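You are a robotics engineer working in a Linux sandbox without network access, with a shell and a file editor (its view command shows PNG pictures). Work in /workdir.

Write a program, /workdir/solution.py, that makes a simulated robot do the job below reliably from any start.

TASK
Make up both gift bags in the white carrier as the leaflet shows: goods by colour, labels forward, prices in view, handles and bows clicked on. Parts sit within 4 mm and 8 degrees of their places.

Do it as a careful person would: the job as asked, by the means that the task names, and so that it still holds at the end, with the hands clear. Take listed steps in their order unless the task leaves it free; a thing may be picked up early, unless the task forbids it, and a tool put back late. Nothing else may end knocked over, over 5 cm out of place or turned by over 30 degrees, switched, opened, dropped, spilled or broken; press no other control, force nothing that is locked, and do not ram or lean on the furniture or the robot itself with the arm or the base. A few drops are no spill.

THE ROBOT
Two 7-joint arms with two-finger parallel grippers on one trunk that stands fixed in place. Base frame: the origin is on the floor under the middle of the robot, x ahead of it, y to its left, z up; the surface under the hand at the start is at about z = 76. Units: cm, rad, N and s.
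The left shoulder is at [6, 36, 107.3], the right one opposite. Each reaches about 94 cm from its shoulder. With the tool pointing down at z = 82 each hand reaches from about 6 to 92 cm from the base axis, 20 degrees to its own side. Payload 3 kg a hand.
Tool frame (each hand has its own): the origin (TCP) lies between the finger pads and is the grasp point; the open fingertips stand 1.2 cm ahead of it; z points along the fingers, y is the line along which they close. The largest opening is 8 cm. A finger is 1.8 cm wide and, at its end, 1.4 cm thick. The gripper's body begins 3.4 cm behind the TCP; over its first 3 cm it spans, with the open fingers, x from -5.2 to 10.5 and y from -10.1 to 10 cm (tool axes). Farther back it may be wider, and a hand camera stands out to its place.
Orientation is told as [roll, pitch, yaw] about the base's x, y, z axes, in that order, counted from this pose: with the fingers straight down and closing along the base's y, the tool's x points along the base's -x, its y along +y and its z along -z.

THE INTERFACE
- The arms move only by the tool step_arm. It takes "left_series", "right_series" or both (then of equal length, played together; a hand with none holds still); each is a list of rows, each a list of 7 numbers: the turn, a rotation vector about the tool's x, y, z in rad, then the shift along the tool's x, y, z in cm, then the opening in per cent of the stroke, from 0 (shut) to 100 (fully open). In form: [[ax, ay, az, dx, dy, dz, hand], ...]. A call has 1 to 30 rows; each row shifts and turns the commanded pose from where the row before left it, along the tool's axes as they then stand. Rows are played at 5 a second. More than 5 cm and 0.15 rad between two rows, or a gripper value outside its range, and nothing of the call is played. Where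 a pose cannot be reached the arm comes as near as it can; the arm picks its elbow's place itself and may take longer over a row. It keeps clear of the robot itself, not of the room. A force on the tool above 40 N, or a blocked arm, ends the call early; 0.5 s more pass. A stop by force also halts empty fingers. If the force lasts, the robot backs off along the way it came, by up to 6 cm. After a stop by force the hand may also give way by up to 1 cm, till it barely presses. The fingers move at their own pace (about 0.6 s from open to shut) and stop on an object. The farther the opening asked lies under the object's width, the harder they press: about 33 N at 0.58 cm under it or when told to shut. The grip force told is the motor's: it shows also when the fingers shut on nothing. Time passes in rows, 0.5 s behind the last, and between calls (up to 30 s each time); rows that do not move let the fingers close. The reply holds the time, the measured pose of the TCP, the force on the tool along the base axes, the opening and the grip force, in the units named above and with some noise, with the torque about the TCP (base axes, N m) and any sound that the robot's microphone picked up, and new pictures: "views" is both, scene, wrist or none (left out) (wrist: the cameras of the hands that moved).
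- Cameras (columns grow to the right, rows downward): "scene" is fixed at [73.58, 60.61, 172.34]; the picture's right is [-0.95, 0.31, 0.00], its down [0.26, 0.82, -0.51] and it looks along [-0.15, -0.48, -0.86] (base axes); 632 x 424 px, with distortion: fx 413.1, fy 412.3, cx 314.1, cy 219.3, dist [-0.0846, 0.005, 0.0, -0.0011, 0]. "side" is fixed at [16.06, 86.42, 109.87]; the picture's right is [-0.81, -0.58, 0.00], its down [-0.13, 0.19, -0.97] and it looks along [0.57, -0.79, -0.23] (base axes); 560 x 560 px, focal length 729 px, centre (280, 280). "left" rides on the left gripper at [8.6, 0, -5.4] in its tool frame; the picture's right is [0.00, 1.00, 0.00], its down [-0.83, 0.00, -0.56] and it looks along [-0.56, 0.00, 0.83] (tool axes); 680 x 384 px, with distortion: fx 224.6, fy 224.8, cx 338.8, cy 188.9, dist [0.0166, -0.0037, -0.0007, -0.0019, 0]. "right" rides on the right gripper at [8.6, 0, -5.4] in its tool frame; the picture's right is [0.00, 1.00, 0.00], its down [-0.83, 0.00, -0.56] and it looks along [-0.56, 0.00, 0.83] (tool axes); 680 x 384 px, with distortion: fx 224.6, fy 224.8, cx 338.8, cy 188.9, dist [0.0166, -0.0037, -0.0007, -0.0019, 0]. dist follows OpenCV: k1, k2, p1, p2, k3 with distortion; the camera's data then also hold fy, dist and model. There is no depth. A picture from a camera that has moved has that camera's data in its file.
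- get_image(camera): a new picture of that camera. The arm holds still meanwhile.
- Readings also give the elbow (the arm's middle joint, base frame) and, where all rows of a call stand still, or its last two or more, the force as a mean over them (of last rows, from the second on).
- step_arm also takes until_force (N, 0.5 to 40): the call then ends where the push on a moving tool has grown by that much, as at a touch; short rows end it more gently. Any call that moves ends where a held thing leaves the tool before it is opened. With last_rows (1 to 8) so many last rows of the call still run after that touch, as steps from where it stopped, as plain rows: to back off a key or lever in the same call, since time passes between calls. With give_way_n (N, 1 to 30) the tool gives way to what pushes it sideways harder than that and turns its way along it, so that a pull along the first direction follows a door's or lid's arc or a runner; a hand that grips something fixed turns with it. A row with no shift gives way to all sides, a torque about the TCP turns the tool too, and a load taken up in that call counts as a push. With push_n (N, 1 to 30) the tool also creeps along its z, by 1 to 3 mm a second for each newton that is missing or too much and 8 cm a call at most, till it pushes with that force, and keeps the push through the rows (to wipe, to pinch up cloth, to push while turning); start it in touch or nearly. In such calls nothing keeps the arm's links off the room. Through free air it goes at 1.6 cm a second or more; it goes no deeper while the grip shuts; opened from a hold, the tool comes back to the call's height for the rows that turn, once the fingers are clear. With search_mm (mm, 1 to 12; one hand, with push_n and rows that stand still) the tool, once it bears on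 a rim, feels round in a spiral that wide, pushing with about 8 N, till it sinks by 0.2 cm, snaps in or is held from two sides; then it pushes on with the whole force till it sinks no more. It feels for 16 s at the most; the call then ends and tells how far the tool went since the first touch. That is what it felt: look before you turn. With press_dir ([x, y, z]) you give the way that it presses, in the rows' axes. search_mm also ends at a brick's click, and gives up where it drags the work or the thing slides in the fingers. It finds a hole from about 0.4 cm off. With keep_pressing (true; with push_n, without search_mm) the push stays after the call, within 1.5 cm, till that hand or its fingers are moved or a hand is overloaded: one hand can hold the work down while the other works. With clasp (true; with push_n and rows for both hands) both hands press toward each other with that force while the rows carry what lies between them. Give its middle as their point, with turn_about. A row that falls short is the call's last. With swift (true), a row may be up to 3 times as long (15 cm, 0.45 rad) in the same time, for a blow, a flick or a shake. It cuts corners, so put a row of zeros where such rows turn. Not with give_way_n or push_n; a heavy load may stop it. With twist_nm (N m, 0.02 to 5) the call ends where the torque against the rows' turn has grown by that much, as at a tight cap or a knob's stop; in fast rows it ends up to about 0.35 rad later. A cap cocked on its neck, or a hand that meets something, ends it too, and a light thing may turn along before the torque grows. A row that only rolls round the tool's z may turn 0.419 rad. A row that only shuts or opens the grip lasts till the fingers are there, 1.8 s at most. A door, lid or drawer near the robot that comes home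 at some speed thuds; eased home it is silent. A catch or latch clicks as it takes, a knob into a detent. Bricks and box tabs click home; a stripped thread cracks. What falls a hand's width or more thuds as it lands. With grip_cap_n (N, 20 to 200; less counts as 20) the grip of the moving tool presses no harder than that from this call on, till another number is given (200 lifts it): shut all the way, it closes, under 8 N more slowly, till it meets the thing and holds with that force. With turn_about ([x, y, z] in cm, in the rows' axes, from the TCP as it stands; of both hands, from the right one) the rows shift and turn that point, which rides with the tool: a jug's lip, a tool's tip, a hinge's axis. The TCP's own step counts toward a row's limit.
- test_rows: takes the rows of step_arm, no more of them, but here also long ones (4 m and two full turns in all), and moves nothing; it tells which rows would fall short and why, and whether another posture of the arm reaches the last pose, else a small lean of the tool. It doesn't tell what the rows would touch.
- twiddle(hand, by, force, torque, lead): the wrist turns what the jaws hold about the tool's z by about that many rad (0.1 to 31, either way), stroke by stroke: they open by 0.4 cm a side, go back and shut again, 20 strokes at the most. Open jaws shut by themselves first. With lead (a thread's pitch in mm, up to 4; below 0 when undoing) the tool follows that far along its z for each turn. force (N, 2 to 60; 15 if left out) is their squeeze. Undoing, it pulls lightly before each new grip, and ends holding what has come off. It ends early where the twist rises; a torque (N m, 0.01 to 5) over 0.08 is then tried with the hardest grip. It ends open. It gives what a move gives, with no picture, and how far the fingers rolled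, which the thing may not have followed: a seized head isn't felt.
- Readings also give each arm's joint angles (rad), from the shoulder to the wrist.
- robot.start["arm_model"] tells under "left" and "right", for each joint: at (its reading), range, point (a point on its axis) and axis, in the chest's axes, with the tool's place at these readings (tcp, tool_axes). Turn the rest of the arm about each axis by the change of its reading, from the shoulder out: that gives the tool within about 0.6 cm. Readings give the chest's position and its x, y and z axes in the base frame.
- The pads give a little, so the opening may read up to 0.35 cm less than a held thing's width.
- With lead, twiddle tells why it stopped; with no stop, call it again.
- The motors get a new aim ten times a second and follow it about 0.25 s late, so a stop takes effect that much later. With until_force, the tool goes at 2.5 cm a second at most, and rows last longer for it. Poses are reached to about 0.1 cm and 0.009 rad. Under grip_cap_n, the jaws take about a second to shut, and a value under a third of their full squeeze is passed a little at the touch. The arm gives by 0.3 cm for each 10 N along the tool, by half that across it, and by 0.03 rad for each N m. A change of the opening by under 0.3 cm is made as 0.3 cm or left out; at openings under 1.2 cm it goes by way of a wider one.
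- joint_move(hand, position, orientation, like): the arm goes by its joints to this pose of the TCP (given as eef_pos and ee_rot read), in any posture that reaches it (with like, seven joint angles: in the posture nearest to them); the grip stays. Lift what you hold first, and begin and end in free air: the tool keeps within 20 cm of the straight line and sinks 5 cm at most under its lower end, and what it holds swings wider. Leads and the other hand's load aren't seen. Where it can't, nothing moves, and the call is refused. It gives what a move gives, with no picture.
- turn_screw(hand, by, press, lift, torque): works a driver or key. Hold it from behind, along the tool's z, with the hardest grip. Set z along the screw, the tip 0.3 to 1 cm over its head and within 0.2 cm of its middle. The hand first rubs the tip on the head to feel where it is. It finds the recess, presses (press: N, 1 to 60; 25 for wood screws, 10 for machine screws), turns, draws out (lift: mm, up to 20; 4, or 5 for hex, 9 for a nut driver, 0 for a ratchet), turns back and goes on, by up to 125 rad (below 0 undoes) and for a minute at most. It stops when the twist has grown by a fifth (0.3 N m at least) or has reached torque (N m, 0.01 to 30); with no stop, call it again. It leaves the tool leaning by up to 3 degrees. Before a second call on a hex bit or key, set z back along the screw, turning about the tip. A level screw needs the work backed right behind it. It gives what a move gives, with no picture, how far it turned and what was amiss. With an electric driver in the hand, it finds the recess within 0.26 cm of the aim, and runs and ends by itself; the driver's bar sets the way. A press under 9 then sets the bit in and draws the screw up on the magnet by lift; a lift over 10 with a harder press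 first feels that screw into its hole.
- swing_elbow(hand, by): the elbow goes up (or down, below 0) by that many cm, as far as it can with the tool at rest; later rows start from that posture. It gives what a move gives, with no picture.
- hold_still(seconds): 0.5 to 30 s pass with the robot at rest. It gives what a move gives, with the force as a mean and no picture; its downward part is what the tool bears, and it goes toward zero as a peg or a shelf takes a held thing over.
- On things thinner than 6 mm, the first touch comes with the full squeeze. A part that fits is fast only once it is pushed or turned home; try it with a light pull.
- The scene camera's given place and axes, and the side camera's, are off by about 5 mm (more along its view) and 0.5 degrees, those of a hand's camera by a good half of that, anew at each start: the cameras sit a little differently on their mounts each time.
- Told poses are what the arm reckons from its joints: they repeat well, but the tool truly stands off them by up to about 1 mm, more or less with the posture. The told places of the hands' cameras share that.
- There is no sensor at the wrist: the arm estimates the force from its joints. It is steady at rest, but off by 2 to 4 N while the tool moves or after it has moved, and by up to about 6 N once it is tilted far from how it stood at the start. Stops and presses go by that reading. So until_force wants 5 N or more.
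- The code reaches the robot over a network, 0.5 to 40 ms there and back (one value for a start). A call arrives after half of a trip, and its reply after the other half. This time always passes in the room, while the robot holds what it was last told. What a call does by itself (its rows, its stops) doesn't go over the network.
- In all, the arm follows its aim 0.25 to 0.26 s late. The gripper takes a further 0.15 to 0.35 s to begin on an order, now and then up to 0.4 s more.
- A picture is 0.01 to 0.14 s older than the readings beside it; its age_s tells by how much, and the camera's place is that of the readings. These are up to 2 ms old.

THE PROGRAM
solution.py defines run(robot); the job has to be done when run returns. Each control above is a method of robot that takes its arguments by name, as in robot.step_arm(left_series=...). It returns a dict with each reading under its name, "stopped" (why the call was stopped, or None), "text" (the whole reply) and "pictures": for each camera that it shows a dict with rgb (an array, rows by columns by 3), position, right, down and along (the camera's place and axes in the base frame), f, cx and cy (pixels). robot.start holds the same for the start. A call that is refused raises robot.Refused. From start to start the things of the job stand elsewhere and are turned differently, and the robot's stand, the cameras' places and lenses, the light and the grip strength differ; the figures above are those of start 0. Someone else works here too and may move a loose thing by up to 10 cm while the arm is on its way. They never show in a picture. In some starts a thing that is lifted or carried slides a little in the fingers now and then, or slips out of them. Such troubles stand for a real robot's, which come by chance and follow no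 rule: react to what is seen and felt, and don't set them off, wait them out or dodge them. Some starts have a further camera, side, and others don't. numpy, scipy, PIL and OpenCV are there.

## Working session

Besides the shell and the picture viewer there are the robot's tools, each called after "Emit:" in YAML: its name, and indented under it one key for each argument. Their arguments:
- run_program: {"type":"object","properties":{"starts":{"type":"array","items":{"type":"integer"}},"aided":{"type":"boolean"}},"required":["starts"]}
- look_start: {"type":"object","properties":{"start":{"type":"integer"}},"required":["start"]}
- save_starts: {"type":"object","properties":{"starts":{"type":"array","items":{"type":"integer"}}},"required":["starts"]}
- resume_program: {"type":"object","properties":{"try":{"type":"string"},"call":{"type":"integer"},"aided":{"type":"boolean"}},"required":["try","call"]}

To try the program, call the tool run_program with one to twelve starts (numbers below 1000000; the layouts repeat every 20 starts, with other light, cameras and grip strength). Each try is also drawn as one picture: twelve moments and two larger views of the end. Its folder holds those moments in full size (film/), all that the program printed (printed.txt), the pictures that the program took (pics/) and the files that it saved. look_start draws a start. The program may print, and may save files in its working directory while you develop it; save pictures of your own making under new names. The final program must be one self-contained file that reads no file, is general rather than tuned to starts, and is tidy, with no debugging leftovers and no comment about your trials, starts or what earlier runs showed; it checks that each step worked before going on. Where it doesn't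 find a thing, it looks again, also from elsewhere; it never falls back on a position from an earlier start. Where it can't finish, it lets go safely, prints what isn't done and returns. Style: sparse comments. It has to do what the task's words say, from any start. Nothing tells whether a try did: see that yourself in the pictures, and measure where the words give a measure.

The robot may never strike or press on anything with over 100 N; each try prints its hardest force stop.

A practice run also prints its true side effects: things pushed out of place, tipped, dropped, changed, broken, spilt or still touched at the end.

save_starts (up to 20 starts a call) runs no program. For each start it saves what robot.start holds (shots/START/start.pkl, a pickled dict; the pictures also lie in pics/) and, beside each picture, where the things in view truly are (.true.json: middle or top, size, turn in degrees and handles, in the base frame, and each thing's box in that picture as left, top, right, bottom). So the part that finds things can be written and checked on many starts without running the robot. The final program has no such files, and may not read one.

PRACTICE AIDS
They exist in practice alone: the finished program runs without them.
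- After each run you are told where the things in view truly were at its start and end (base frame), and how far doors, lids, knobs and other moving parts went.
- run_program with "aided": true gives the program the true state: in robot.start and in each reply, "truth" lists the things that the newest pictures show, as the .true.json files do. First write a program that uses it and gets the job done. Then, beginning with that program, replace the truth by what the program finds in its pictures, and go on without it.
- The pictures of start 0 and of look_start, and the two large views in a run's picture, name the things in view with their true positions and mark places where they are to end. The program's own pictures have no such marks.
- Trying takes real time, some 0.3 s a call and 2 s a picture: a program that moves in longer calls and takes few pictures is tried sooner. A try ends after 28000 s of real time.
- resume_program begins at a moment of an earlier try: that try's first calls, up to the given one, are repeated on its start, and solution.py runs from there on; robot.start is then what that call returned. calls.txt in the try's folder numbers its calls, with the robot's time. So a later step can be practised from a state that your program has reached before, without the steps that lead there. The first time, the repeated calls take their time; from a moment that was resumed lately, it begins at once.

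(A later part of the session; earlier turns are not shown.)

```bash
cd /workdir && sed -n '640,1120p' solution.py
```

```text
# ---------------------------------------------------------------- fitting shapes to pictures

def outline(shape, T, eye):
    """The edges of a shape that show from the eye: points, tangents, inward hints, looks, and which bound it."""
    e = shape.edges
    toward = apply(inv(T), eye) - e[:, :3]
    one, other = (toward * e[:, 6:9]).sum(1) > 0, (toward * e[:, 9:12]).sum(1) > 0
    bend = (e[:, 6:9] * e[:, 9:12]).sum(1)
    keep = (one != other) | (one & other & ((bend < 0.5) | (bend > 0.99995)))
    keep[keep] = ~shape.hides(T, eye, apply(T, e[keep, :3]), -0.03)
    e, R = e[keep], T[:3, :3].T
    return apply(T, e[:, :3]), e[:, 3:6] @ R, -(e[:, 6:9] + e[:, 9:12]) @ R, e[:, 12], (one != other)[keep]


def edge_cues(thing, T, view, bodies, reach):
    """For each edge point in view: the picture's normal there, and where and how strongly edges lie along it."""
    points, tangents, inward, looks, bounding = outline(thing.shape, T, view.pose[:3, 3])
    pixels = view.project(points)
    along = view.project(points + 0.01 * tangents) - pixels
    keep = view.shows(points, bodies) & (np.linalg.norm(along, axis=1) > 1e-4 * view.K[0, 0] / 3)
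    if keep.sum() < 3:
        return None
    points, pixels, along, looks, bounding = points[keep], pixels[keep], unit(along[keep]), looks[keep], bounding[keep]
    normals = along[:, ::-1] * (1, -1)
    inward = view.project(points + 0.01 * inward[keep]) - pixels
    normals *= np.where((normals * inward).sum(1, keepdims=True) > 0, -1, 1)
    steps = np.arange(-reach - 3, reach + 4.0)
    grid, rgb = pixels[:, None] + steps[:, None] * normals[:, None], view.rgb
    profile = sum(sample(rgb, grid + k * along[:, None]) for k in (-1.5, 0, 1.5)) / 3
    slope = np.linalg.norm(profile[:, 3:-1] - profile[:, 1:-3], axis=2)
    before, here, after = slope[:, :-2], slope[:, 1:-1], slope[:, 2:]
    peak = (here > before) & (here >= after)
    offsets = steps[3:-3] + 0.5 * (after - before) / np.maximum(2 * here - before - after, 1e-6) * peak
    contrast = here / (profile[:, 3:-3].mean(2) + 0.25)
    weights = peak * contrast ** 2 / (contrast ** 2 + 0.08 ** 2)
    if thing.colour and (looks == TINT).any():
        own = tint(profile, thing.colour)
        inside, outside = own[:, 1:-5], own[:, 6:]
        gate = np.where(bounding[:, None], inside * (1 - 0.7 * outside), np.minimum(inside, outside) * 0.6)
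        weights *= np.where(looks[:, None] == TINT, gate, 0.6)
    return points, pixels, normals, offsets, weights


def adjoint(T, centre):
    """Maps a small motion in the frame T to one in world axes about the centre."""
    R, A = T[:3, :3], np.zeros((6, 6))
    A[:3, :3], A[3:, 3:], A[:3, 3:] = R, R, np.cross(T[:3, 3] - centre, R.T).T
    return A


class Belief:
    """A frame that a thing is tied to, and how far (cm, degrees) it may be off along and about that frame's axes."""

    def __init__(self, thing, anchor, spread, start=None):
        self.thing, self.anchor, self.spread = thing, anchor, np.array(spread) * ([1] * 3 + [np.pi / 180] * 3)
        self.prior = self.pose = thing.pose if start is None else start
        self.score = self.support = 0.0


def fit(beliefs, views, others=(), reach=12, play=0.04):
    """Moves the beliefs, and each camera a little, till the things' edges and prints meet those in the views."""
    centre, n = beliefs[0].thing.middle, len(beliefs)
    about = lambda x: shift(*centre) @ twist(x) @ shift(*-centre)
    drift = np.zeros((len(views), 6))
    for blur in [b for b in (reach / 2.5, reach / 6) if b > 1.5] + [1.2]:
        cues = []
        for i, belief in enumerate(beliefs):
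            bodies = [(t.shape, t.pose) for t in others] + [(b.thing.shape, b.pose) for b in beliefs if b is not belief]
            for j, view in enumerate(views):
                T = about(-drift[j]) @ belief.pose
                for cue in (edge_cues(belief.thing, T, view, bodies, int(2.5 * blur + 1)),
                            *(p.cues(T, view, bodies, 2.5 * blur + 1) for p in belief.thing.prints)):
                    if cue is not None:
                        cues.append((i, j, apply(inv(T), cue[0]), *cue[1:]))
        for sigma in blur * np.array([1, 1, 0.85, 0.7, 0.6, 0.5]):
            H, g, tally = np.zeros((6 * (n + len(views)),) * 2), np.zeros(6 * (n + len(views))), np.zeros((n, 2))
            for i, j, local, pixels, normals, offsets, weights in cues:
                view, points = views[j], apply(about(-drift[j]) @ beliefs[i].pose, local)
                now, C = view.project(points), view.pose
                miss = offsets - ((now - pixels) * normals).sum(1, keepdims=True)
                odds = weights * np.exp(-0.5 * (miss / sigma) ** 2)
                total = odds.sum(1)
                trust, miss = total / (total + 0.1), (odds * miss).sum(1) / (total + 1e-9)
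                pull = np.c_[normals * view.K[0, 0], -(normals * (now - view.K[:2, 2])).sum(1)] @ C[:3, :3].T
                pull /= ((points - C[:3, 3]) @ C[:3, 2])[:, None]
                J = np.c_[pull, np.cross(points - centre, pull)]
                w = trust * min(1, 120 / len(points)) / (0.7 + 0.3 * sigma) ** 2
                rows = np.r_[6 * i:6 * i + 6, 6 * (n + j):6 * (n + j) + 6]
                J = np.c_[J, -J]
                H[np.ix_(rows, rows)] += J.T @ (J * w[:, None])
                g[rows] += J.T @ (w * miss)
                tally[i] += np.minimum(total / 0.25, 1).sum(), len(points)
            ties = [(b.anchor, b.spread, shift(*-centre) @ b.pose @ inv(b.prior) @ shift(*centre)) for b in beliefs]
            ties += [(v.pose, np.array([play] * 3 + [0.001] * 3), twist(x)) for v, x in zip(views, drift)]
            for k, (anchor, spread, gone) in enumerate(ties):
                W = np.linalg.inv(adjoint(anchor, centre)) / spread[:, None]
                H[6 * k:6 * k + 6, 6 * k:6 * k + 6] += W.T @ W
                g[6 * k:6 * k + 6] -= W.T @ W @ np.r_[gone[:3, 3], rotvec(gone)]
            step = np.linalg.solve(H, g).reshape(-1, 6)
            drift += step[n:]
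            for belief, x, (met, seen) in zip(beliefs, step, tally):
                belief.pose, belief.score, belief.support = about(x) @ belief.pose, met / max(seen, 10), met
    return drift


# ---------------------------------------------------------------- calibrating a hand camera on the scene itself

def features(view):
    grey = cv2.createCLAHE(2, (6, 4)).apply(cv2.cvtColor(view.raw, cv2.COLOR_RGB2GRAY))
    keys, marks = cv2.SIFT_create(1200, contrastThreshold=0.02, enable_precise_upscale=True).detectAndCompute(grey, None)
    if len(keys) < 10:
        return np.zeros((0, 3)), np.zeros((0, 128))
    rays = view.rays(np.array([k.pt for k in keys]))
    free = view.shows(apply(view.pose, 60 * rays), grow=0.3)
    return rays[free], np.sqrt(marks / marks.sum(1, keepdims=True))[free]


def skew(A, B, a, b):
    """By how many pixels paired rays of two cameras miss each other."""
    a, b = np.einsum("nij,nj->ni", A[:, :3, :3], a), np.einsum("nij,nj->ni", B[:, :3, :3], b)
    base = unit(B[:, :3, 3] - A[:, :3, 3])
    across, other = np.cross(base, a), np.cross(base, b)
    return 224 * (across * b).sum(1) / np.sqrt((across ** 2).sum(1) + (other ** 2).sum(1) + 1e-6)


def calibrate(arms, views):
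    """Finds how the cameras sit on the hands, and their white, from views of the resting scene."""
    found, told = [features(v) for v in views], np.array([v.told for v in views])
    which, pairs = np.array([int(v.lens is arms[1].lens) for v in views]), []
    for i, j in itertools.combinations(range(len(views)), 2):
        if min(len(found[i][0]), len(found[j][0])) < 10 or apart(told[i], told[j])[0] < 2:
            continue
        alike = found[i][1] @ found[j][1].T
        best, gaps = alike.argmax(1), np.sqrt(np.maximum(2 - 2 * np.partition(alike, -2, 1)[:, -2:], 0))
        sure = np.nonzero((gaps[:, 1] < 0.8 * gaps[:, 0]) & (alike.argmax(0)[best] == np.arange(len(best))))[0]
        a, b = found[i][0][sure], found[j][0][best[sure]]
        near = np.abs(skew(told[[i] * len(a)], told[[j] * len(a)], a, b)) < 8
        if near.sum() >= 8 and near.mean() > 0.4:
            pairs.append(np.c_[np.tile((i, j), (near.sum(), 1)), a[near], b[near]])
    pairs = np.vstack(pairs)
    first, second, spread = pairs[:, 0].astype(int), pairs[:, 1].astype(int), np.tile([0.3] * 3 + [0.005] * 3, 2)

    def misses(x):
        cameras = told @ np.array([twist(x[:6]), twist(x[6:])])[which]
        return np.r_[skew(cameras[first], cameras[second], pairs[:, 2:5], pairs[:, 5:]), 0.3 * x / spread]

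    x = np.zeros(12)
    for scale in (2, 0.4):
        x = least_squares(misses, x, loss="cauchy", f_scale=scale, x_scale=spread).x
    cloth = np.array([(a, b, TABLE) for a in range(60, 90) for b in range(-50, 50, 2)], float)
    for arm, fix in zip(arms, x.reshape(2, 6)):
        arm.lens.fix = twist(fix)
        colours = np.vstack([sample(v.raw, v.project(cloth)[None])[0][v.shows(cloth)] for v in views if v.lens is arm.lens])
        level = colours.min(1)
        arm.lens.white = np.median(colours[level >= np.percentile(level, 65)], 0).astype(np.float32)


# ---------------------------------------------------------------- finding things anywhere on the table

AREA = np.array([(46, -64, TABLE + 0.2), (100, 64, TABLE + 21)])
VOXEL = 0.4
UPRIGHT, TUMBLED = (1, 1, 0.4, 0.3, 0.3, 10), (1, 1, 0.6, 10, 10, 10)


def on_plane(view, image, origin, across, down, size):
    """The picture laid out on a grid of points, with zero for those that the camera can't see."""
    H = view.K @ inv(view.pose)[:3] @ np.array([(*across, 0), (*down, 0), (*origin, 1)]).T
    laid = cv2.warpPerspective(image, H, size, flags=cv2.INTER_LINEAR | cv2.WARP_INVERSE_MAP)
    if H[2, 2] + min(0, H[2, 0] * size[0]) + min(0, H[2, 1] * size[1]) < 0:
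        laid[H[2, 0] * np.arange(size[0]) + H[2, 1] * np.arange(size[1])[:, None] + H[2, 2] < 0] = 0
    return laid


def best_views(thing, pose, views, count=8):
    """The views that show most of a thing."""
    points = apply(pose, thing.shape.corners[::max(1, len(thing.shape.corners) // 12)])
    worth = np.array([v.shows(points).mean() / apart(v.pose, frame(points.mean(0)))[0] for v in views])
    return [views[i] for i in np.argsort(-worth)[:count] if worth[i] > 0]


def refined(thing, pose, views, others, spread, reach=10):
    """The belief that a guessed pose leads to."""
    trial = Thing(thing.kind, thing.colour, pose)
    belief = Belief(trial, frame(trial.middle), spread)
    near = [t for t in others if np.linalg.norm(t.middle - trial.middle) < t.shape.radius + 22]
    views = best_views(thing, pose, views)
    if views:
        fit([belief], views, near, reach)
    return belief


def find_printed(thing, views, others):
    """The most likely belief about an upright thing whose flat print faces the robot."""
    level, yaws, step = {"leaflet": (TABLE, range(-18, 19, 6), 1.5), "carrier": (TABLE, range(-19, 20, 2), 0.5),
                         "flag": (TABLE + 0.8, range(-24, 25, 12), 0.5)}[thing.kind]
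    own = thing.prints[0]
    small = cv2.resize(own.image, None, fx=0.5, fy=0.5, interpolation=cv2.INTER_AREA)
    m, span = own.MARGIN, int(62 / own.step / 2)
    corner = own.points[m:m + 2, m:m + 2].mean((0, 1))
    across, down = 2 * (own.points[m, m + 1] - own.points[m, m]), 2 * (own.points[m + 1, m] - own.points[m, m])
    size = small.shape[1] + 2 * span, small.shape[0] + 2
    frames = [upright(x, 0, level, yaw - 90) for yaw in yaws for x in np.arange(50, 98, step)]
    scores = np.zeros((len(frames), 2 * span + 1))
    for view in views:
        image = cv2.GaussianBlur(view.pale, (0, 0), 1)
        for score, T in zip(scores, frames):
            if apply(inv(T), view.pose[:3, 3])[1] < corner[1] - 4:
                laid = on_plane(view, image, apply(T, corner - span * across - down), T[:3, :3] @ across, T[:3, :3] @ down, size)
                score += np.maximum(cv2.matchTemplate(laid, small, cv2.TM_CCOEFF_NORMED).max(0), 0) ** 4
    best = zip(*np.unravel_index(np.argsort(-scores, None)[:2000], scores.shape))
    poses = [frames[i] @ frame((j - span) * across) for i, j in best]
    poses = [T for T in poses if all(apart(T, t.pose)[0] > 2.5 for t in others if t.kind == thing.kind)]
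    spread = (1, 1, 0.1, 0.3, 3 if thing.kind == "flag" else 0.3, 6)
    beliefs = [refined(thing, T, views, others, spread) for T in distinct(poses, (0, 0, 0), 12 if thing.kind == "flag" else 3, 2.5)]
    for belief in beliefs:
        belief.score = sum(own.likeness(belief.pose, v) for v in views) / np.linalg.norm(stripes(own.image, 11))
    return max(beliefs, key=lambda b: b.score, default=None)


def covered(view, bodies):
    mask = np.zeros(view.size[::-1], np.uint8)
    mask[-26:] = 1
    for shape, T in bodies:
        for solid in shape.solids:
            corners = apply(T, solid.corners)
            if solid.look != CLEAR and apply(inv(view.pose), corners)[:, 2].min() > 0.5:
                cv2.fillConvexPoly(mask, cv2.convexHull(view.project(corners).round().astype(np.int32)), 1)
    return cv2.dilate(mask, np.ones((5, 5)))


def occupancy(colour, views, others):
    """For each voxel over the table that no other thing fills, the share of the views in which it has this colour."""
    nx, ny, nz = ((AREA[1] - AREA[0]) / VOXEL).astype(int)
    sums = np.zeros((nz, nx, ny, 2), np.float32)
    for view in views:
        rgb = view.rgb
        own, rival = (cv2.dilate(tint(rgb, c), np.ones((2, 2))) for c in sorted(COLOURS, key=colour.__ne__))
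        free = 1 - covered(view, [*view.screens, *((t.shape, t.pose) for t in others if t.colour)])
        image = np.dstack([own * free, (1 - 0.7 * rival) * free]).astype(np.float32)
        for k in range(nz):
            sums[k] += on_plane(view, image, AREA[0] + k * VOXEL * EZ, VOXEL * EY, VOXEL * EX, (ny, nx))
    volume = np.moveaxis(sums[..., 0] / (sums[..., 1] + 0.6), 0, -1)
    cells = np.argwhere(volume > 0.15)
    for other in others:
        local = apply(inv(other.pose), AREA[0] + VOXEL * cells)
        near = np.nonzero(((local > other.shape.low - 0.4) & (local < other.shape.high + 0.4)).all(1))[0]
        volume[tuple(cells[near[other.shape.gap(local[near]) < (0.3 if other.colour else 0)]].T)] = 0
    return volume


@lru_cache(None)
def rests(kind):
    """The ways a part can stand, and those it can lie: its frames on a support."""
    lying = {"tote": [], "bow": [turn(EY, roll) @ turn(EX, tilt) @ turn(EZ, face) for roll in (-20, 0, 20)
                                 for tilt in (60, 82, 104) for face in (0, 180)]}.get(kind, [turn(EX, 90)])
    yaws = range(0, 360, {"tote": 6, "handle": 6}.get(kind, 15))
    return [[turn(EZ, yaw) @ shift(0, 0, -apply(tilt, SHAPES[kind].corners)[:, 2].min()) @ tilt for tilt in tilts for yaw in yaws]
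            for tilts in ([np.eye(4)], lying) if tilts]


@lru_cache(None)
def probes(kind):
    """Points that must have the part's colour, the first being its anchor, and points round it that should not."""
    shape, random = SHAPES[kind], np.random.default_rng(0)
    tinted = Shape([s for s in shape.solids if s.look == TINT])
    anchor, lowest = {"handle": ((0, 0, 16.1), 4), "tote": ((0, -5.2, 9.1), 8),
                      "gel": ((0, 0, 15.4), 10.5)}.get(kind, ((0, 0, 4.5), -1))
    points = random.uniform((*shape.low[:2] - 2, lowest), shape.high + 2, (30000, 3))
    gap = tinted.gap(points)
    return np.vstack([anchor, points[(gap > -0.4) & (gap < -0.05)][:120]]), points[(gap > 0.4) & (gap < 1)][:120]


def guesses(kind, frames, volume, anyhow=False):
    """Poses, sorted by how well the part fills a patch of its colour and no more; at the frames' heights, or anyhow."""
    core, shell = probes(kind)
    pad, poses, scores = 55, [], []
    wide = np.ascontiguousarray(np.pad(volume ** 2, pad))
    strides, wide = np.array(wide.strides) // wide.itemsize, wide.ravel()
    spots = [np.argwhere(layer > 0.45) for layer in np.moveaxis(volume, 2, 0)]
    fullest = np.c_[np.unravel_index(np.argsort(-volume, None)[:2500], volume.shape)]
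    for T in frames:
        anchor = apply(T, core[0])
        inner, outer = (np.round((apply(T, p) - anchor) / VOXEL).astype(int) @ strides for p in (core, shell))
        heights = anchor[2] + np.array([0, 0.4, 0.8] + [-0.4, 1.3] * (kind == "bow")) - (AREA[0, 2] - TABLE)
        cells = fullest if anyhow else np.vstack([np.c_[spots[k], np.full(len(spots[k]), k)]
                                                  for k in np.unique(np.round(heights / VOXEL).astype(int))])
        at = (cells + pad) @ strides
        for count in (16, None):
            score = wide[at[:, None] + inner[:count]].mean(1) - 0.5 * wide[at[:, None] + outer[:count]].mean(1)
            order = np.argsort(-score)[:300 if anyhow else 1500]
            cells, at, score = cells[order], at[order], score[order]
        peaks = range(2) if anyhow else np.sort(np.unique(cells[:, :2] // 5, axis=0, return_index=True)[1])[:12]
        poses += [moved(T, AREA[0] + VOXEL * cells[i] - anchor) for i in peaks]
        scores += list(score[peaks])
    return [poses[i] for i in np.argsort(scores)[::-1]]


def distinct(poses, middle, count, far, wide=180):
    """The first poses that differ from each other by a distance or an angle."""
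    poses, kept = np.array(poses).reshape(-1, 4, 4), []
    while len(poses) and len(kept) < count:
        kept.append(poses[0])
        away = np.linalg.norm((poses - poses[0]) @ np.r_[middle, 1], axis=1)
        poses = poses[(away > far) | (np.einsum("nij,ij->n", poses[:, :3, :3], poses[0, :3, :3]) < 1 + 2 * np.cos(np.radians(wide)))]
    return kept


def tumbled(kind, volume):
    """Likely poses of a part that has fallen and may lean on anything, the best first."""
    (core, shell), random, found = probes(kind), np.random.default_rng(0), []
    turns = [frame((0, 0, 0), R) for R in Rotation.random(3000, random_state=0).as_matrix()]
    points, weights = np.vstack([core, shell]) - core[0], np.r_[[1 / len(core)] * len(core), [-0.5 / len(shell)] * len(shell)]
    for T in distinct(guesses(kind, turns, volume, True), core[0], 30, 1.5, 20):
        R, place = T[:3, :3], apply(T, core[0])
        for size in (1, 0.8, 0.6, 0.45, 0.3, 0.2):
            steps = np.vstack([np.zeros(6), random.normal(size=(120, 6)) * size])
            Rs, places = Rotation.from_rotvec(0.12 * steps[:, 3:]).as_matrix() @ R, place + 0.3 * steps[:, :3]
            cells = (Rs @ points.T + places[..., None] - AREA[0][:, None]) / VOXEL
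            scores = map_coordinates(volume, cells.swapaxes(0, 1), order=1) ** 2 @ weights
            R, place = Rs[scores.argmax()], places[scores.argmax()]
        found.append((scores.max(), frame(place - R @ core[0], R)))
    return [T for _, T in sorted(found, key=lambda f: -f[0]) if apply(T, SHAPES[kind].corners)[:, 2].min() > TABLE - 1.2]


def find_tinted(thing, views, others, fallen):
    """The most likely belief about a coloured part, wherever it stands or lies."""
    volume, middle = occupancy(thing.colour, views, others), thing.shape.middle
    families = [guesses(thing.kind, frames, volume) for frames in rests(thing.kind)]
    odd = distinct(tumbled(thing.kind, volume), middle, 6, 1.5, 15) if fallen else []
    refine = lambda poses: [refined(thing, T, views, others, spread_for(thing, T)) for T in poses]
    firsts = (8, 1.5, 15) if thing.kind == "tote" else (3, 2.5)
    best = max(refine(odd + [T for poses in families for T in distinct(poses, middle, *firsts)]),
               key=lambda b: (b.support > 40, b.score + 0.2 * (standing(b.pose) and thing.kind != "bow")), default=None)
    if best and thing.kind == "bow":
        near = [[T for T in poses if np.linalg.norm(apply(T - best.pose, middle)) < 2] for poses in families]
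        best = max([best] + refine(distinct(near[0], middle, 2, 9, 25) + distinct(near[1], middle, 12, 9, 25)), key=lambda b: b.score)
    for angle in {"bow": (180, 180), "tote": (180,), "gel": (90, 45, -45)}.get(thing.kind, ()) if best else ():
        best = max([best] + refine([best.pose @ turn(EZ, angle)]), key=lambda b: b.score)
    return best


def standing(pose):
    return pose[2, 2] > 0.98


def spread_for(thing, pose):
    return UPRIGHT if standing(pose) and thing.kind != "bow" else TUMBLED


def greenness(rgb):
    r, g, b = np.moveaxis(np.log(np.maximum(rgb, 0) + 0.03), -1, 0)
    return ramp(g - r, 0.03, 0.15) * ramp(g - b, 0.1, 0.3)


def face_evidence(thing, pose, views, bodies):
    """How well the views bear out which way a part faces."""
    if thing.kind == "pouf":
        leaf = apply(pose, LEAF)
        return sum(greenness(sample(v.rgb, v.project(leaf)[None])[0]) @ v.shows(leaf, bodies) for v in views) / 2
    return sum(p.likeness(pose, v, bodies, 4) for v in views for p in thing.prints)


def orient(thing, views, others):
    """Turns a bottle or pouf about its own axis to where its label or leaf shows, if it does."""
    views, bodies = best_views(thing, thing.pose, views, 6), [(t.shape, t.pose) for t in others if t.colour]
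    if thing.kind == "pouf":
        turns = [turn(EZ, a) @ shift(0, 0, 4.5) @ turn(EY, b) @ shift(0, 0, -4.5) for a in (0, 180)
                 for b in ((0,) if standing(thing.pose) else (0, 180))]
    else:
        turns = [turn(EZ, a) for a in range(0, 360, 6)]
    evidence = np.array([face_evidence(thing, thing.pose @ T, views, bodies) for T in turns])
    thing.faced = evidence.max() > 2
    if thing.faced:
        thing.put(thing.pose @ turns[evidence.argmax()])


SURE = {"leaflet": 0.8, "carrier": 0.6, "flag": 0.4, "tote": 0.35, "gel": 0.27, "mist": 0.3, "pouf": 0.62, "handle": 0.4, "bow": 0.42}


def find(thing, views, others, margin=0.0, fallen=False):
    """Searches the whole table for a thing; tells whether it was found."""
    belief = find_tinted(thing, views, others, fallen) if thing.colour else find_printed(thing, views, others)
    if belief is None or belief.score < SURE[thing.kind] + margin or belief.support < 40:
        return False
    thing.put(belief.pose)
    thing.adrift = False
    if thing.kind == "mist" and not standing(thing.pose):
        thing.put(thing.pose @ turn(EZ, heading(thing.pose[2, :2]) - 90))
        thing.faced = False
    elif thing.kind in ("gel", "mist", "pouf"):
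        orient(thing, views, others)
        thing.put(refined(thing, thing.pose, views, others, spread_for(thing, thing.pose), 6).pose)
    if standing(thing.pose) and thing.pose[0, 1] * {"handle": 1, "mist": -(not thing.faced)}.get(thing.kind, 0) < 0:
        thing.put(thing.pose @ turn(EZ, 180))
    return True


def find_stand(kind, held, slots, views, others):
    """The board that things stand in, from where they are and where its slots lie."""
    stand = Thing(kind)
    poses = [upright(*t.pose[:2, 3], TABLE, heading(t.pose[:3, 0])) @ inv(slot) for t in held for slot in slots]
    best = max((refined(stand, T, views, others, (1, 1, 0.1, 0.3, 0.3, 4), 12) for T in poses), key=lambda b: b.score, default=None)
    stand.pose = best.pose if best and best.score > 0.5 else None
    return stand


def colours_shown(leaflet, views):
    """The colours of the left and the right bag in the leaflet's first panel."""
    patch = [[(u + du, 0, 20 + dv) for du in (-1, 0, 1) for dv in (-1, 0, 1)] for u in (-16.5, -10.7)]
    points = apply(leaflet.pose @ turn(EX, -14), patch).reshape(-1, 3)
    lead = 0
    for view in views:
        rgb = sample(view.rgb, view.project(points)[None])[0]
        lead += ((tint(rgb, COLOURS[0]) - tint(rgb, COLOURS[1])) * view.shows(points)) @ np.repeat((1, -1), 9)
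    return COLOURS if lead >= 0 else COLOURS[::-1]


# ---------------------------------------------------------------- moving the arms

class Trouble(Exception):
    """A step did not go as meant."""


class Arm:
    def __init__(self, name):
        self.name, self.side, self.lens = name, 1 if name == "left" else -1, Lens()
        self.home = upright(40, 44 * self.side, 112, 0) @ DOWN
        self.opening = 8.0
        self.aim = self.pose = self.joints = self.width = self.squeeze = self.force = self.other = None
        self.load = self.grip = self.grasp = None

    def disown(self):
        if self.load.holder is self:
            self.load.squash(1)
            self.load.holder = None
        self.load = None

    def bodies(self):
        return [(fingers(round(self.width, 1)), self.pose), (PALM, self.pose)]


def links(hand, q):
    """Tool frames, and the centres of balls that fill the arm behind the hand."""
    T, points, axes = chain(hand, q)
    elbow, wrist, across = points[:, 3], points[:, 5], axes[:, 5]
    balls = [wrist + t * (elbow - wrist) + s * 6 * (1 - t) * across for t in (0, 0.2, 0.4) for s in (-1, 0, 1)]
    balls += [wrist + t * (elbow - wrist) for t in (0.6, 0.8, 1)] + [(wrist + T[:, :3, 3] - 20.7 * T[:, :3, 2]) / 2]
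    return T, np.stack(balls, 1)


def bulk_of(hand, q):
    """Centres of balls that fill a whole arm, down to its foot."""
    shoulder, elbow = chain(hand, q[None])[1][0, [0, 3]]
    foot = shoulder + (2, -2 * np.sign(shoulder[1]), -32)
    return np.vstack([links(hand, q[None])[1][0], np.linspace(shoulder, elbow, 5)[1:-1], np.linspace(foot, foot + 32 * EZ, 6)])


def strain(q):
    """How awkward postures are: near a joint's end, or with the forearm rolled far."""
    near = np.clip(0.5 - np.minimum(q - JOINT_LOW, JOINT_HIGH - q), 0, None)
    return 10 * (near ** 2).sum(-1) + 0.25 * q[..., 4] ** 2 + 0.3 * q[..., 2] ** 2


class Space:
    """All that one arm has to keep clear of, as points."""
    BALL = 6.5

    def __init__(self, things, arm, other=None):
        """The other arm is given as its tool frame, posture and opening."""
        self.arm, clouds = arm, [apply(t.pose, t.shape.skin) for t in things]
        self.balls = None
        if other:
            clouds += [apply(other[0], shape.skin) for shape in (PALM, fingers(round(other[2], 1)))]
            self.balls = bulk_of(arm.other.name, other[1])
        self.points = np.vstack(clouds)
        self.tree = cKDTree(self.points)

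    def near(self, T, shape):
        return self.points[self.tree.query_ball_point(apply(T, shape.middle), shape.radius + 2, return_sorted=False)]

    def room(self, T, shape):
```

```bash
cd /workdir && sed -n '1120,1560p' solution.py
```

```text
    def room(self, T, shape):
        """The clearance of a body, up to 3 cm."""
        room = min(shape.clearance(T, self.near(T, shape)), apply(T, shape.corners)[:, 2].min() - TABLE)
        if self.balls is not None:
            room = min(room, shape.clearance(T, self.balls, self.BALL + 4) - self.BALL - 1)
        return room

    def least(self, shape, frames, need):
        """What a body has to spare, beyond the clearance needed, at the tightest of these frames; else zero."""
        spare = np.inf
        for T in frames:
            spare = min(spare, self.room(T, shape) - need)
            if spare <= 0:
                return 0
        return spare

    def ball_room(self, balls):
        room = np.minimum(self.tree.query(balls, distance_upper_bound=self.BALL + 5)[0], balls[..., 2] - TABLE)
        if self.balls is not None:
            room = np.minimum(room, np.linalg.norm(balls[..., None, :] - self.balls, axis=-1).min(-1) - self.BALL - 2)
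        return room - self.BALL

    def arm_room(self, q):
        return self.ball_room(links(self.arm.name, q)[1]).min(1)

    def hand_room(self, T, opening, load=None, sag=0):
        """The clearance of the hand and its load (shape, grip), also if that should slide down by the sag."""
        room = min(self.room(T, PALM), self.room(T, fingers(round(opening, 1))))
        if load:
            room = min(room, self.room(T @ load[1], load[0]))
        if load and sag > 1:
            room = min(room, self.room(shift(0, 0, -sag) @ T @ load[1], load[0]) + 1)
        return room


def pace(frames):
    """The running count of rows that a chain of frames needs."""
    far = np.linalg.norm(np.diff(frames[:, :3, 3], axis=0), axis=1) / 4.0
    wide = np.linalg.norm(rotvec(frames[:-1, :3, :3].transpose(0, 2, 1) @ frames[1:, :3, :3]), axis=1) / 0.125
    return np.r_[0, np.cumsum(np.maximum(far, wide) + 1e-6)]


def eased(rows):
    """Fractions of the way for a move of so many rows, with a gentle start and end."""
    steps = np.ones(int(rows) + 2)
    steps[[0, -1]] = 0.5
    return np.cumsum(steps) / steps.sum()


def between(A, B, fractions):
    turning = rotvec(inv(A) @ B)
    return [frame(A[:3, 3] + f * (B[:3, 3] - A[:3, 3]), A[:3, :3] @ spin(f * turning)) for f in fractions]


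def route(arm, goal, posture, space, brink):
    """Tool frames to the goal along straight legs in joint space that touch nothing, or None."""
    load, opening = arm.load and (arm.load.shape, arm.grip), max(arm.opening, arm.width)
    ends, stances = np.array([arm.aim, goal]), np.array([arm.joints, posture])
    rooms = np.minimum([space.hand_room(T, opening, load) for T in ends], space.arm_room(stances))
    if rooms[1] < -0.3:
        return None
    rooms = np.minimum(rooms, [space.hand_room(T, opening, load) for T in chain(arm.name, stances)[0]])

    def free(q, margin, sag):
        """Whether the postures of a leg keep the margin; less is asked on the first and last bit of the whole way."""
        frames = chain(arm.name, q)[0]
        places, corners = frames[:, None, :3, 3], frames[[0, -1], :3, 3]
        along = np.linalg.norm(corners - ends[:, :3, 3], axis=1) + np.linalg.norm(places - corners, axis=2)
        need = (np.minimum(rooms, margin / 2) - 0.15 + margin / 10 * along).min(1).clip(None, margin)
        sags = np.linalg.norm((places - ends[:, :3, 3])[..., :2], axis=2).min(1).clip(0, sag)
        return (space.arm_room(q) >= need).all() and all(
            space.hand_room(frames[i], opening, load, sags[i]) >= need[i] for i in np.argsort(np.arange(len(q)) % 4))

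    def leg(a, b, margin, sag):
        fine = np.linspace(0, 1, 40)
        rows = pace(chain(arm.name, a + fine[:, None] * (b - a))[0])
        along = lambda fractions: a + np.interp(fractions * rows[-1], rows, fine)[:, None] * (b - a)
        if free(along(np.linspace(0, 1, int(2 * rows[-1]) + 3)), margin, sag):
            return list(chain(arm.name, along(eased(rows[-1] * 2 / margin)))[0])

    def search(lifts, *spare):
        """The shortest way by postures near the two ends; a load is kept over the table where that can be done."""
        stops = [postures(arm.name, [arm.home])[0][0]]
        for T, q in zip(ends, stances):
            frames = np.array([moved(T, by) for by in (*lifts, -9 * T[:3, 2], -5 * T[:3, 2])])
            stops += list(solve_arm(arm.name, frames, np.tile(q, (len(frames), 1)), 15)[0])
        stops, legs = np.array([*stances, *(q for q in stops if free(q[None], *spare))]), {}
        lengths = np.linalg.norm((stops[:, None] - stops) * (2.5, 2.5, 1, 2, 0.7, 1, 0.7), axis=2) + 0.05
        lengths += bool(load) * np.clip(brink + 4 - chain(arm.name, stops)[0][:, 0, 3], 0, 5)
        for _ in range(400):
            before, way = dijkstra(lengths, indices=0, return_predecessors=True)[1], [1]
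            while way[0] > 0:
                way.insert(0, before[way[0]])
            if way[0] < 0:
                break
            pairs = list(zip(way, way[1:]))
            for i, j in pairs[:1] + pairs[:0:-1]:
                legs[i, j] = legs.get((i, j)) or leg(stops[i], stops[j], *spare)
                if not legs[i, j]:
                    lengths[i, j] = lengths[j, i] = np.inf
                    break
            else:
                return [T for pair in pairs for T in legs[pair]][:-1] + [goal]

    usual = [(0, 0, 6), (0, 0, 14), (-10, 0, 5), (-12, 0, 14), (-22, 8 * arm.side, 22), (0, 0, 19), (0, 0, 24)]
    wider = usual + list(itertools.product((-12, -5, 0), (-8, 0, 8), (3, 10)))
    tries = [(usual, 2.0, 3)] + [(wider, 1.2, 3)] * bool(load) + [(wider, 1.2, 0)]
    return next(filter(None, (search(*terms) for terms in tries)), None)


class Rig:
    """The two arms, their cameras, and the things known to be about them."""
    SHORT = "the pose was not reached"

    def __init__(self, robot):
        self.robot, self.things, self.fences, self.overview, self.clicks = robot, [], [], [], 0
        self.brink = 0.0
        self.left, self.right = self.arms = [Arm(h) for h in HANDS]
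        self.left.other, self.right.other = self.right, self.left
        self.read(robot.start)
        for arm in self.arms:
            arm.aim = arm.pose

    def read(self, reply):
        self.reply = reply
        self.clicks += sum(line.count("click") + line.count("snap") for line in reply["text"].splitlines() if "heard" in line)
        for arm in self.arms:
            R = Rotation.from_euler("xyz", reply[arm.name + "_ee_rot"]).as_matrix() @ DOWN[:3, :3]
            arm.pose, arm.joints = frame(reply[arm.name + "_eef_pos"], R), np.array(reply[arm.name + "_joint angles"])
            arm.width, arm.squeeze = reply[arm.name + "_grip_width"], reply[arm.name + "_grasp_force"]
            arm.force = np.array(reply[arm.name + "_ft_force"])
            if arm.load:
                arm.load.pose = arm.pose @ arm.grip

    def call(self, control, **arguments):
        try:
            self.read(getattr(self.robot, control)(**{k: v for k, v in arguments.items() if v is not None}))
        except self.robot.Refused as refusal:
            raise Trouble(f"the robot refused a move: {refusal}") from None

    def known(self, *but):
        return [t for t in self.things if t.pose is not None and t not in but]

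    def space(self, arm, *but, alone=False, also=()):
        other = None if alone else (arm.other.pose, arm.other.joints, arm.other.width)
        return Space([*self.known(arm.load, *but), *self.fences, *also], arm, other)

    @contextmanager
    def wary(self, solids, pose=np.eye(4)):
        """Keeps the arms out of a space in which anything may stand."""
        self.fences.append(Thing("unknown", None, pose, Shape(solids, step=2.5)))
        try:
            yield
        finally:
            self.fences.pop()

    def play(self, arm, path, still=0, **options):
        """Leads the tool through these frames; returns why it stopped early, or None."""
        frames = [arm.aim]
        for T in path:
            count = int(np.divide(apart(frames[-1], T), (4.8, 8.3)).max()) + 1
            frames += between(frames[-1], T, np.arange(1, count + 1) / count)
        frames += frames[-1:] * still
        rows = [[*rotvec(D), *D[:3, 3], arm.opening / 0.08] for D in (inv(A) @ B for A, B in zip(frames, frames[1:]))]
        for i in range(0, len(rows), 30):
            self.call("step_arm", **{arm.name + "_series": np.array(rows[i:i + 30]).tolist()}, **options)
            arm.aim = frames[min(i + 30, len(rows))]
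            far, wide = apart(arm.pose, arm.aim)
            if self.reply["stopped"] or far > 1.5 or wide > 5:
                arm.aim = arm.pose
                return self.reply["stopped"] or self.SHORT
        return None

    def slide(self, arm, goal, speed=10.0, **options):
        """A straight move at so many cm a second."""
        far, wide = apart(arm.aim, goal)
        return self.play(arm, between(arm.aim, goal, eased(max(5 * far / speed, wide / 6))), **options)

    def creep(self, arm, goal, speed=4.0, **options):
        """A straight move that makes up for how far the tool now stands from its aim."""
        return self.slide(arm, goal @ inv(arm.pose) @ arm.aim, speed, **options)

    def fell_short(self, stop):
        """Whether a move ended for want of reach, and not at a touch."""
        return bool(stop) and "reach" in stop

    def must(self, stop):
        if stop:
            raise Trouble(stop)

    def reach(self, arm, goal, posture=None, still=2):
        """Moves round all that is known, if there is a way; tells whether there was."""
        if np.less(apart(arm.aim, goal), (0.01, 0.1)).all():
            return True
        if np.less(apart(arm.aim, goal), (0.6, 3)).all():
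            return not self.slide(arm, goal, 3)
        if posture is None:
            posture = next((q[0] for q, ok in (postures(arm.name, [goal], m) for m in (0.08, 0.02)) if ok[0]), None)
        for again in (False, True):
            path = posture is not None and route(arm, goal, posture, self.space(arm), self.brink)
            if not path:
                return False
            stop = self.play(arm, path, still)
            if not stop or again or not self.fell_short(stop):
                break
            with suppress(Trouble):
                self.call("swing_elbow", hand=arm.name, by=20)
        self.must(not self.fell_short(stop) and stop)
        return not stop

    def park(self, arm):
        if not self.reach(arm, arm.home, still=0):
            return False
        easy = postures(arm.name, [arm.home])[0][0]
        for share in (1, 0.5, 1):
            if np.abs(arm.joints - easy).max() > 0.7 and not arm.load:
                like = arm.joints + share * (easy - arm.joints)
                with suppress(Trouble):
                    self.call("joint_move", hand=arm.name, position=arm.home[:3, 3].tolist(), orientation=[0, 0, 0],
                              like=like.tolist())
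                    arm.aim = arm.pose
        return True

    def clear(self, arm):
        """Sends the other hand home; this one goes first if it is in the way."""
        return self.park(arm.other) or self.park(arm) and self.park(arm.other)

    def withdraw(self):
        """Sends the empty hands home, in whichever order works."""
        for arm in self.arms * 2:
            if not arm.load:
                self.park(arm)

    def set_jaws(self, arm, opening, **options):
        arm.opening = float(np.clip(opening, 0, 8))
        return self.play(arm, [], 2, **options)

    def shoot(self, arm):
        picture = self.robot.get_image(camera=arm.name)["pictures"][arm.name]
        return View(picture, arm.lens, arm.bodies()[:1] + arm.other.bodies())


def facing(eye, target, roll=0.0, raised=0.0):
    """The tool frame whose camera looks from the eye to the target, seen so many degrees clear of the fingers."""
    along = unit(np.subtract(target, eye))
    right = unit(np.cross(EZ, along))
    return frame(eye, np.array([right, np.cross(along, right), along]).T) @ turn(EZ, roll) @ turn(EX, -raised) @ inv(CAMERA)


# ---------------------------------------------------------------- ways to hold each part

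# What a grasp is good for: to seat the part, to carry it and hand it over, to do so after a fall, or only to lay it elsewhere.
SEATS, CARRIES, RESCUES, SHIFTS = range(4)
# The tool's frame in the part's, the width held, the opening to come with, a cost and the use.
Grasp = namedtuple("Grasp", "frame width opening cost use")
STANDOFF = 6.0
BOTTLES = ("gel", "mist")


def pinches(centre, closing, approach, tilts, width, opening, cost=0.0, use=SEATS, back=0.0):
    """Both ways round, and tilted about the line along which the fingers close."""
    found = []
    for tilt, side in itertools.product(tilts, (1, -1)):
        y, z = side * unit(closing), spin(unit(closing) * np.radians(tilt)) @ unit(approach)
        T = frame(np.array(centre) - back * z, np.array([np.cross(y, z), y, z]).T)
        found.append(Grasp(T, width, opening, cost + (tilt / 50) ** 2, use))
    return found


def fan(limit, step=15):
    return np.arange(-limit, limit + 1, step)


def cap_pinches(height, width):
    return [g for a in range(0, 180, 15) for g in pinches((0, 0, height), turn(EZ, a)[:3, 0], -EZ, fan(60), width, width + 2.2)]


def nips(skin, centre, least):
    """Pinches on a flat part from either face, wherever two of its edges lie about parallel and at least so far apart."""
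    found = []
    for angle, side, lean, tilt in itertools.product(range(0, 180, 12), (90, -90), fan(15), fan(30)):
        R = (turn(EY, angle) @ turn(EX, side + lean) @ turn(EY, tilt))[:3, :3]
        local = (skin - centre) @ R
        for aside, back in itertools.product(np.arange(-4.2, 4.3, 0.7), (0.2, 0.8)):
            tcp = aside * turn(EY, angle)[:3, 0] @ R - back * EZ
            beyond = np.maximum(np.abs(local[:, 0] - tcp[0]) - 0.9, local[:, 2] - tcp[2] - 1.2)
            inner, outer = local[beyond < -0.3, 1], local[beyond < 0.3, 1]
            if len(inner) > 20 and least < np.ptp(outer) < min(np.ptp(inner) + 0.55, 7.05):
                tcp[1] = (outer.min() + outer.max()) / 2
                cost = 2 * (np.ptp(outer) - np.ptp(inner)) + back / 2 + abs(aside) / 6 + (lean / 25) ** 2 + (tilt / 50) ** 2
                found += [Grasp(frame(centre + R @ tcp, R) @ turn(EZ, flip), np.ptp(inner), min(8, np.ptp(outer) + 1.2), cost, SHIFTS)
                          for flip in (0, 180)]
    return found


def rod_pinches(centre, outward):
    """Pinches about square to the rod of a fallen handle, also with just a corner of the pads."""
    found, along = [], np.cross(EY, outward)
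    for side, lean in itertools.product((-90, 0, 90), fan(15)):
        approach = spin(np.radians(side + lean) * along) @ -outward
        for grasp in pinches(centre, np.cross(along, approach), approach, fan(75), 0.5, 1.8, 1.5 + abs(lean) / 8, RESCUES):
            corner = grasp.frame[:3, :3] @ (0.9 * np.sign((grasp.frame[:3, 0] @ approach).round(3)), 0, 1.2)
            found += [grasp, grasp._replace(frame=moved(grasp.frame, 0.3 * approach - corner), cost=grasp.cost + 2)]
    return found


@lru_cache(None)
def grasps(kind):
    found, shape = [], SHAPES[kind]
    if kind == "tote":
        for s in (-1, 1):
            for y, z in ((-2.2, 8.6), (2.2, 8.6), (2.2, 7.2)):
                found += pinches((s * 6.3, y, z), EX, -EZ, fan(45), 0.3, 2.2, z - 6.9)
        for y, z in ((-5.2, 8.6), (5.2, 8.6), (5.2, 7.2)):
            found += pinches((0, y, z), EY, -EZ, fan(45), 0.3, 2.2, z - 7.2)
    elif kind == "flag":
        for z in (7.4, 8.2):
            found += pinches((0, 0, z), EX, -EZ, fan(60, 7.5), 4.2, 6.0, 1.5 * (z - 7.4))
            found += pinches((0, 0, z), EY, -EZ, fan(90), 0.2, 2.0, 1.5 * (z - 7.4))
        found += pinches((0, 0, 3.8), EY, EZ, (-90, -60, 60, 90), 0.2, 2.0, use=CARRIES)
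    elif kind == "pouf":
        for z in (5.7, 6.1, 6.9):
            found += pinches((0, 0, z), EY, -EZ, fan(45), 3.8, 5.4, 2 * (z - 5.7), back=0.9)
        for roll, side, back in itertools.product(fan(24, 12), (EY, -EY), (0.2, 0.9)):
            found += pinches((0, 0, 4.5), turn(EY, roll)[:3, 0], side, fan(60, 10), 7, 8, 1 + back + abs(roll) / 15, CARRIES, back)
        for roll, lean, back in itertools.product(range(0, 360, 20), (0, -22, 22), (1.6, 2.8)):
            T = shift(0, 0, 4.5) @ turn(EY, roll) @ shift(0, 0, -back) @ turn(EX, lean)
            found += pinches(T[:3, 3], T[:3, 1], T[:3, 2], [0], 4, 5.4 + abs(lean) / 20, back + abs(lean) / 15, CARRIES)
    elif kind == "gel":
        found += cap_pinches(15.25, 3.6)
        for s, z in itertools.product((-1, 1), (4, 6, 8, 10)):
            found += pinches((0, 0, z), EX, (0, s, -0.27), fan(30), 6.6, 8, 1 + (z < 5), CARRIES, 0.4)
        for s, a in itertools.product((-1, 1), fan(24, 12)):
            found += pinches((0, 0, 15.25), turn(EZ, a)[:3, 0], turn(EZ, a)[:3, :3] @ (0, s, -0.6), fan(30), 3.6, 5, 4, CARRIES)
    elif kind == "mist":
        found += cap_pinches(16.9, 3.1)
        for a, z, (use, back) in itertools.product(fan(35, 5), (5.5, 7.5, 9.5), ((CARRIES, 0.5), (SHIFTS, 1.1), (SHIFTS, 1.6))):
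            across, toward = turn(EZ, a)[:3, :2].T
            found += pinches((0, 0, z), across, -toward, fan(30), 4.5, 5.9, back + abs(z - 7.5) / 4 + abs(a) / 50, use, back)
    elif kind == "handle":
        found += pinches((0, 0, 16.1), EY, -EZ, fan(60, 7.5), 0.5, 2.4, back=-0.3)
        for s in (-1, 1):
            found += pinches((s * 5.78, 0, 14.78), EY, (-s, 0, -1), fan(45), 0.5, 2.4, 0.2, CARRIES)
            found += pinches((s * 7.1, 0, 10), EY, -s * EX, fan(45), 0.5, 2.4, 0.5, CARRIES)
            for centre, closing in (((0, 0, 16.1), EZ), ((7.1, 0, 10), EX), ((-7.1, 0, 10), EX)):
                found += pinches(centre, closing, s * EY, fan(45), 0.5, 2.4, 0.5, CARRIES)
        for angle, drop in [(a, 0) for a in fan(66, 22)] + list(itertools.product((-90, 90), range(1, 12, 2))):
            outward = turn(EY, angle)[:3, 2]
            found += rod_pinches((2.6 * np.sign(angle), 0, 11.6 - drop) + 4.5 * outward, outward)
    elif kind == "bow":
        found += pinches((0, 0, 4.6), EY, -EZ, fan(90), 3.8, 5.4, back=0.9)
        for s in (-1, 1):
            found += pinches((s * 2.2, 0, 4), EY, -s * EX, fan(30), 3.0, 5.4, 0.5, CARRIES, 0.3)
            for back in (0, 0.5, 1.0):
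                found += pinches((0, 0, 0.15), EX, (0, s, 0.4), fan(40, 10), 1.8, 3.2, 0.3 + back, CARRIES, back)
        # A narrower nip has one finger in the notch beside the clip, where the bow would jam on it.
        found += nips(np.vstack([solid.skin(0.15) for solid in (*shape.solids[:3], RIBBON.solids[0])]), np.array([0, 0, 4.0]), 6.5)
    return [g for g in found if fingers(round(g.opening, 1)).clearance(g.frame, shape.skin) > 0.1
            and PALM.clearance(g.frame, shape.skin) > 0.15]


def holds(options, pose, rise, space, slack=0.0):
    """For each grasp, the cost to one arm of holding the part at this pose and lifting it; infinite if it can't."""
    hand, cost = space.arm.name, np.full(len(options), np.inf)
    tools = pose @ np.array([g.frame for g in options]).reshape(-1, 4, 4)
    index = np.nonzero((np.linalg.norm(tools[:, :3, 3] - 20.7 * tools[:, :3, 2] - SHOULDER[hand], axis=1) < 81)
                       & (tools[:, 2, 2] < 0.3))[0]
    if not len(index):
        return cost
    tools, margin = tools[index], 0.08 - 0.06 * slack
    solved = [postures(hand, T, margin) for T in (shift(0, 0, rise) @ tools, tools @ shift(0, 0, -STANDOFF))]
    solved.append(solve_arm(hand, tools, solved[1][0], 12, margin))
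    ok = np.all([met & (space.arm_room(q) > 0.5 - slack) for q, met in solved], 0)
    least = np.max([strain(q) for q, _ in solved], 0) + [options[i].cost for i in index]
    rough = 0
    for n in np.nonzero(ok)[0][np.argsort(least[ok])]:
        grasp, T = options[index[n]], tools[n]
        if grasp.use >= RESCUES and rough > 20:
            continue
        ways = [T @ shift(0, 0, -d) for d in (0, 3, STANDOFF)] + [moved(T, (0, 0, f * rise)) for f in (0.5, 1)]
        tips = space.least(fingers(round(grasp.opening, 1)), [T @ shift(0, 0, -d) for d in (0, 2, 4)], 0.12 - 0.3 * slack)
        palm = tips and space.least(PALM, ways, 0.5 - 0.4 * slack)
        if palm:
            cost[index[n]] = least[n] + 0.15 / (tips + 0.12) + 0.8 / (palm + 0.5)
            rough += grasp.use >= RESCUES
    return cost


def passable(given, taken, slack=0.0):
    """Whether one hand can come to a grasp, and the other leave its own, without the two touching."""
    if SHIFTS in (given.use, taken.use) or given.frame[:3, 2] @ taken.frame[:3, 2] > 0.3 or apart(given.frame, taken.frame)[0] < 2:
        return False
    for fixed, moving in ((given, taken), (taken, given)):
        tips, palm = (apply(fixed.frame, s.skin) for s in (fingers(round(fixed.width, 1)), PALM))
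        for T in (moving.frame, moving.frame @ shift(0, 0, -2), moving.frame @ shift(0, 0, -STANDOFF)):
            if min(PALM.clearance(T, np.vstack([tips, palm])), fingers(moving.opening).clearance(T, palm)) < 1 - 0.4 * slack or \
                    min(fingers(round(w, 1)).clearance(T, tips) for w in (moving.opening, moving.width)) < 0.45 - 0.3 * slack:
                return False
    return True


# ---------------------------------------------------------------- planning a part's way to its seat

# Where each part sits in its host; how high it is lifted from the table, and how high above its seat it is lined up.
SEAT = {"flag": shift(4.42, -4.4, 4.5), "pouf": shift(-1.9, -2.68, 4.5), "gel": shift(-2.62, 2.6, 0.45),
        "mist": shift(3.66, 2.6, 0.45), "handle": shift(0, 0, 6.6),
        "bow": upright(0, 0, 15.2, -1.5)}  # A squeezed bow's outline is turned a little against its clip.
POCKETS = shift(-8.75, 0, 0.95), shift(8.75, 0, 0.95)
LIFT = {"tote": 3, "flag": 3, "pouf": 3.5, "gel": 2.5, "mist": 2.5, "handle": 5.5, "bow": 3}
HOVER = {"tote": 4.2, "flag": 6.2, "pouf": 6.4, "gel": 12, "mist": 12, "handle": 9.3, "bow": 3.8}
# How far each part may be tipped forward to stay put on the table.
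AT_REST = {"tote": (0,), "pouf": (0, 85, -85), "gel": (0, 90, -90), "mist": (0, 90), "bow": (82, -82)}
# The room that the bags will take up in the carrier.
BAGS = Shape([box((-16.5, 16.5), (-5.4, 5.4), (0, 18), BULK)], step=1.2)

# What to do next with a part held so: "seat" it, "rest" it at a pose, "pass" it at a pose to the other hand's grasp,
# or "drag" it to a pose.
Step = namedtuple("Step", "cost arm grasp action pose taken slack", defaults=(None, None, 0.0))


def lift_of(part):
    return (HOVER if part.host else LIFT)[part.kind]


def awkward(rig, part):
    """Whether a part would be hard to get at once the bags stand: a lying bottle, or a bow that leans on the carrier."""
    if part.kind != "bow":
        return part.kind in BOTTLES and not standing(part.pose)
    skin = apply(part.pose, part.shape.skin) + 5 * EZ
    return any(BAGS.clearance(t.pose, skin) < -0.3 for t in rig.known() if t.kind == "carrier")


def cheapest(costs, count):
    return [i for i in np.argsort(costs)[:count] if np.isfinite(costs[i])]


class Plan:
    """The cheapest way to bring a part to its goal: directly, by way of the table, or from hand to hand.

    With no goal, the part is only to be put down, upright if it can stand.
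    """
```

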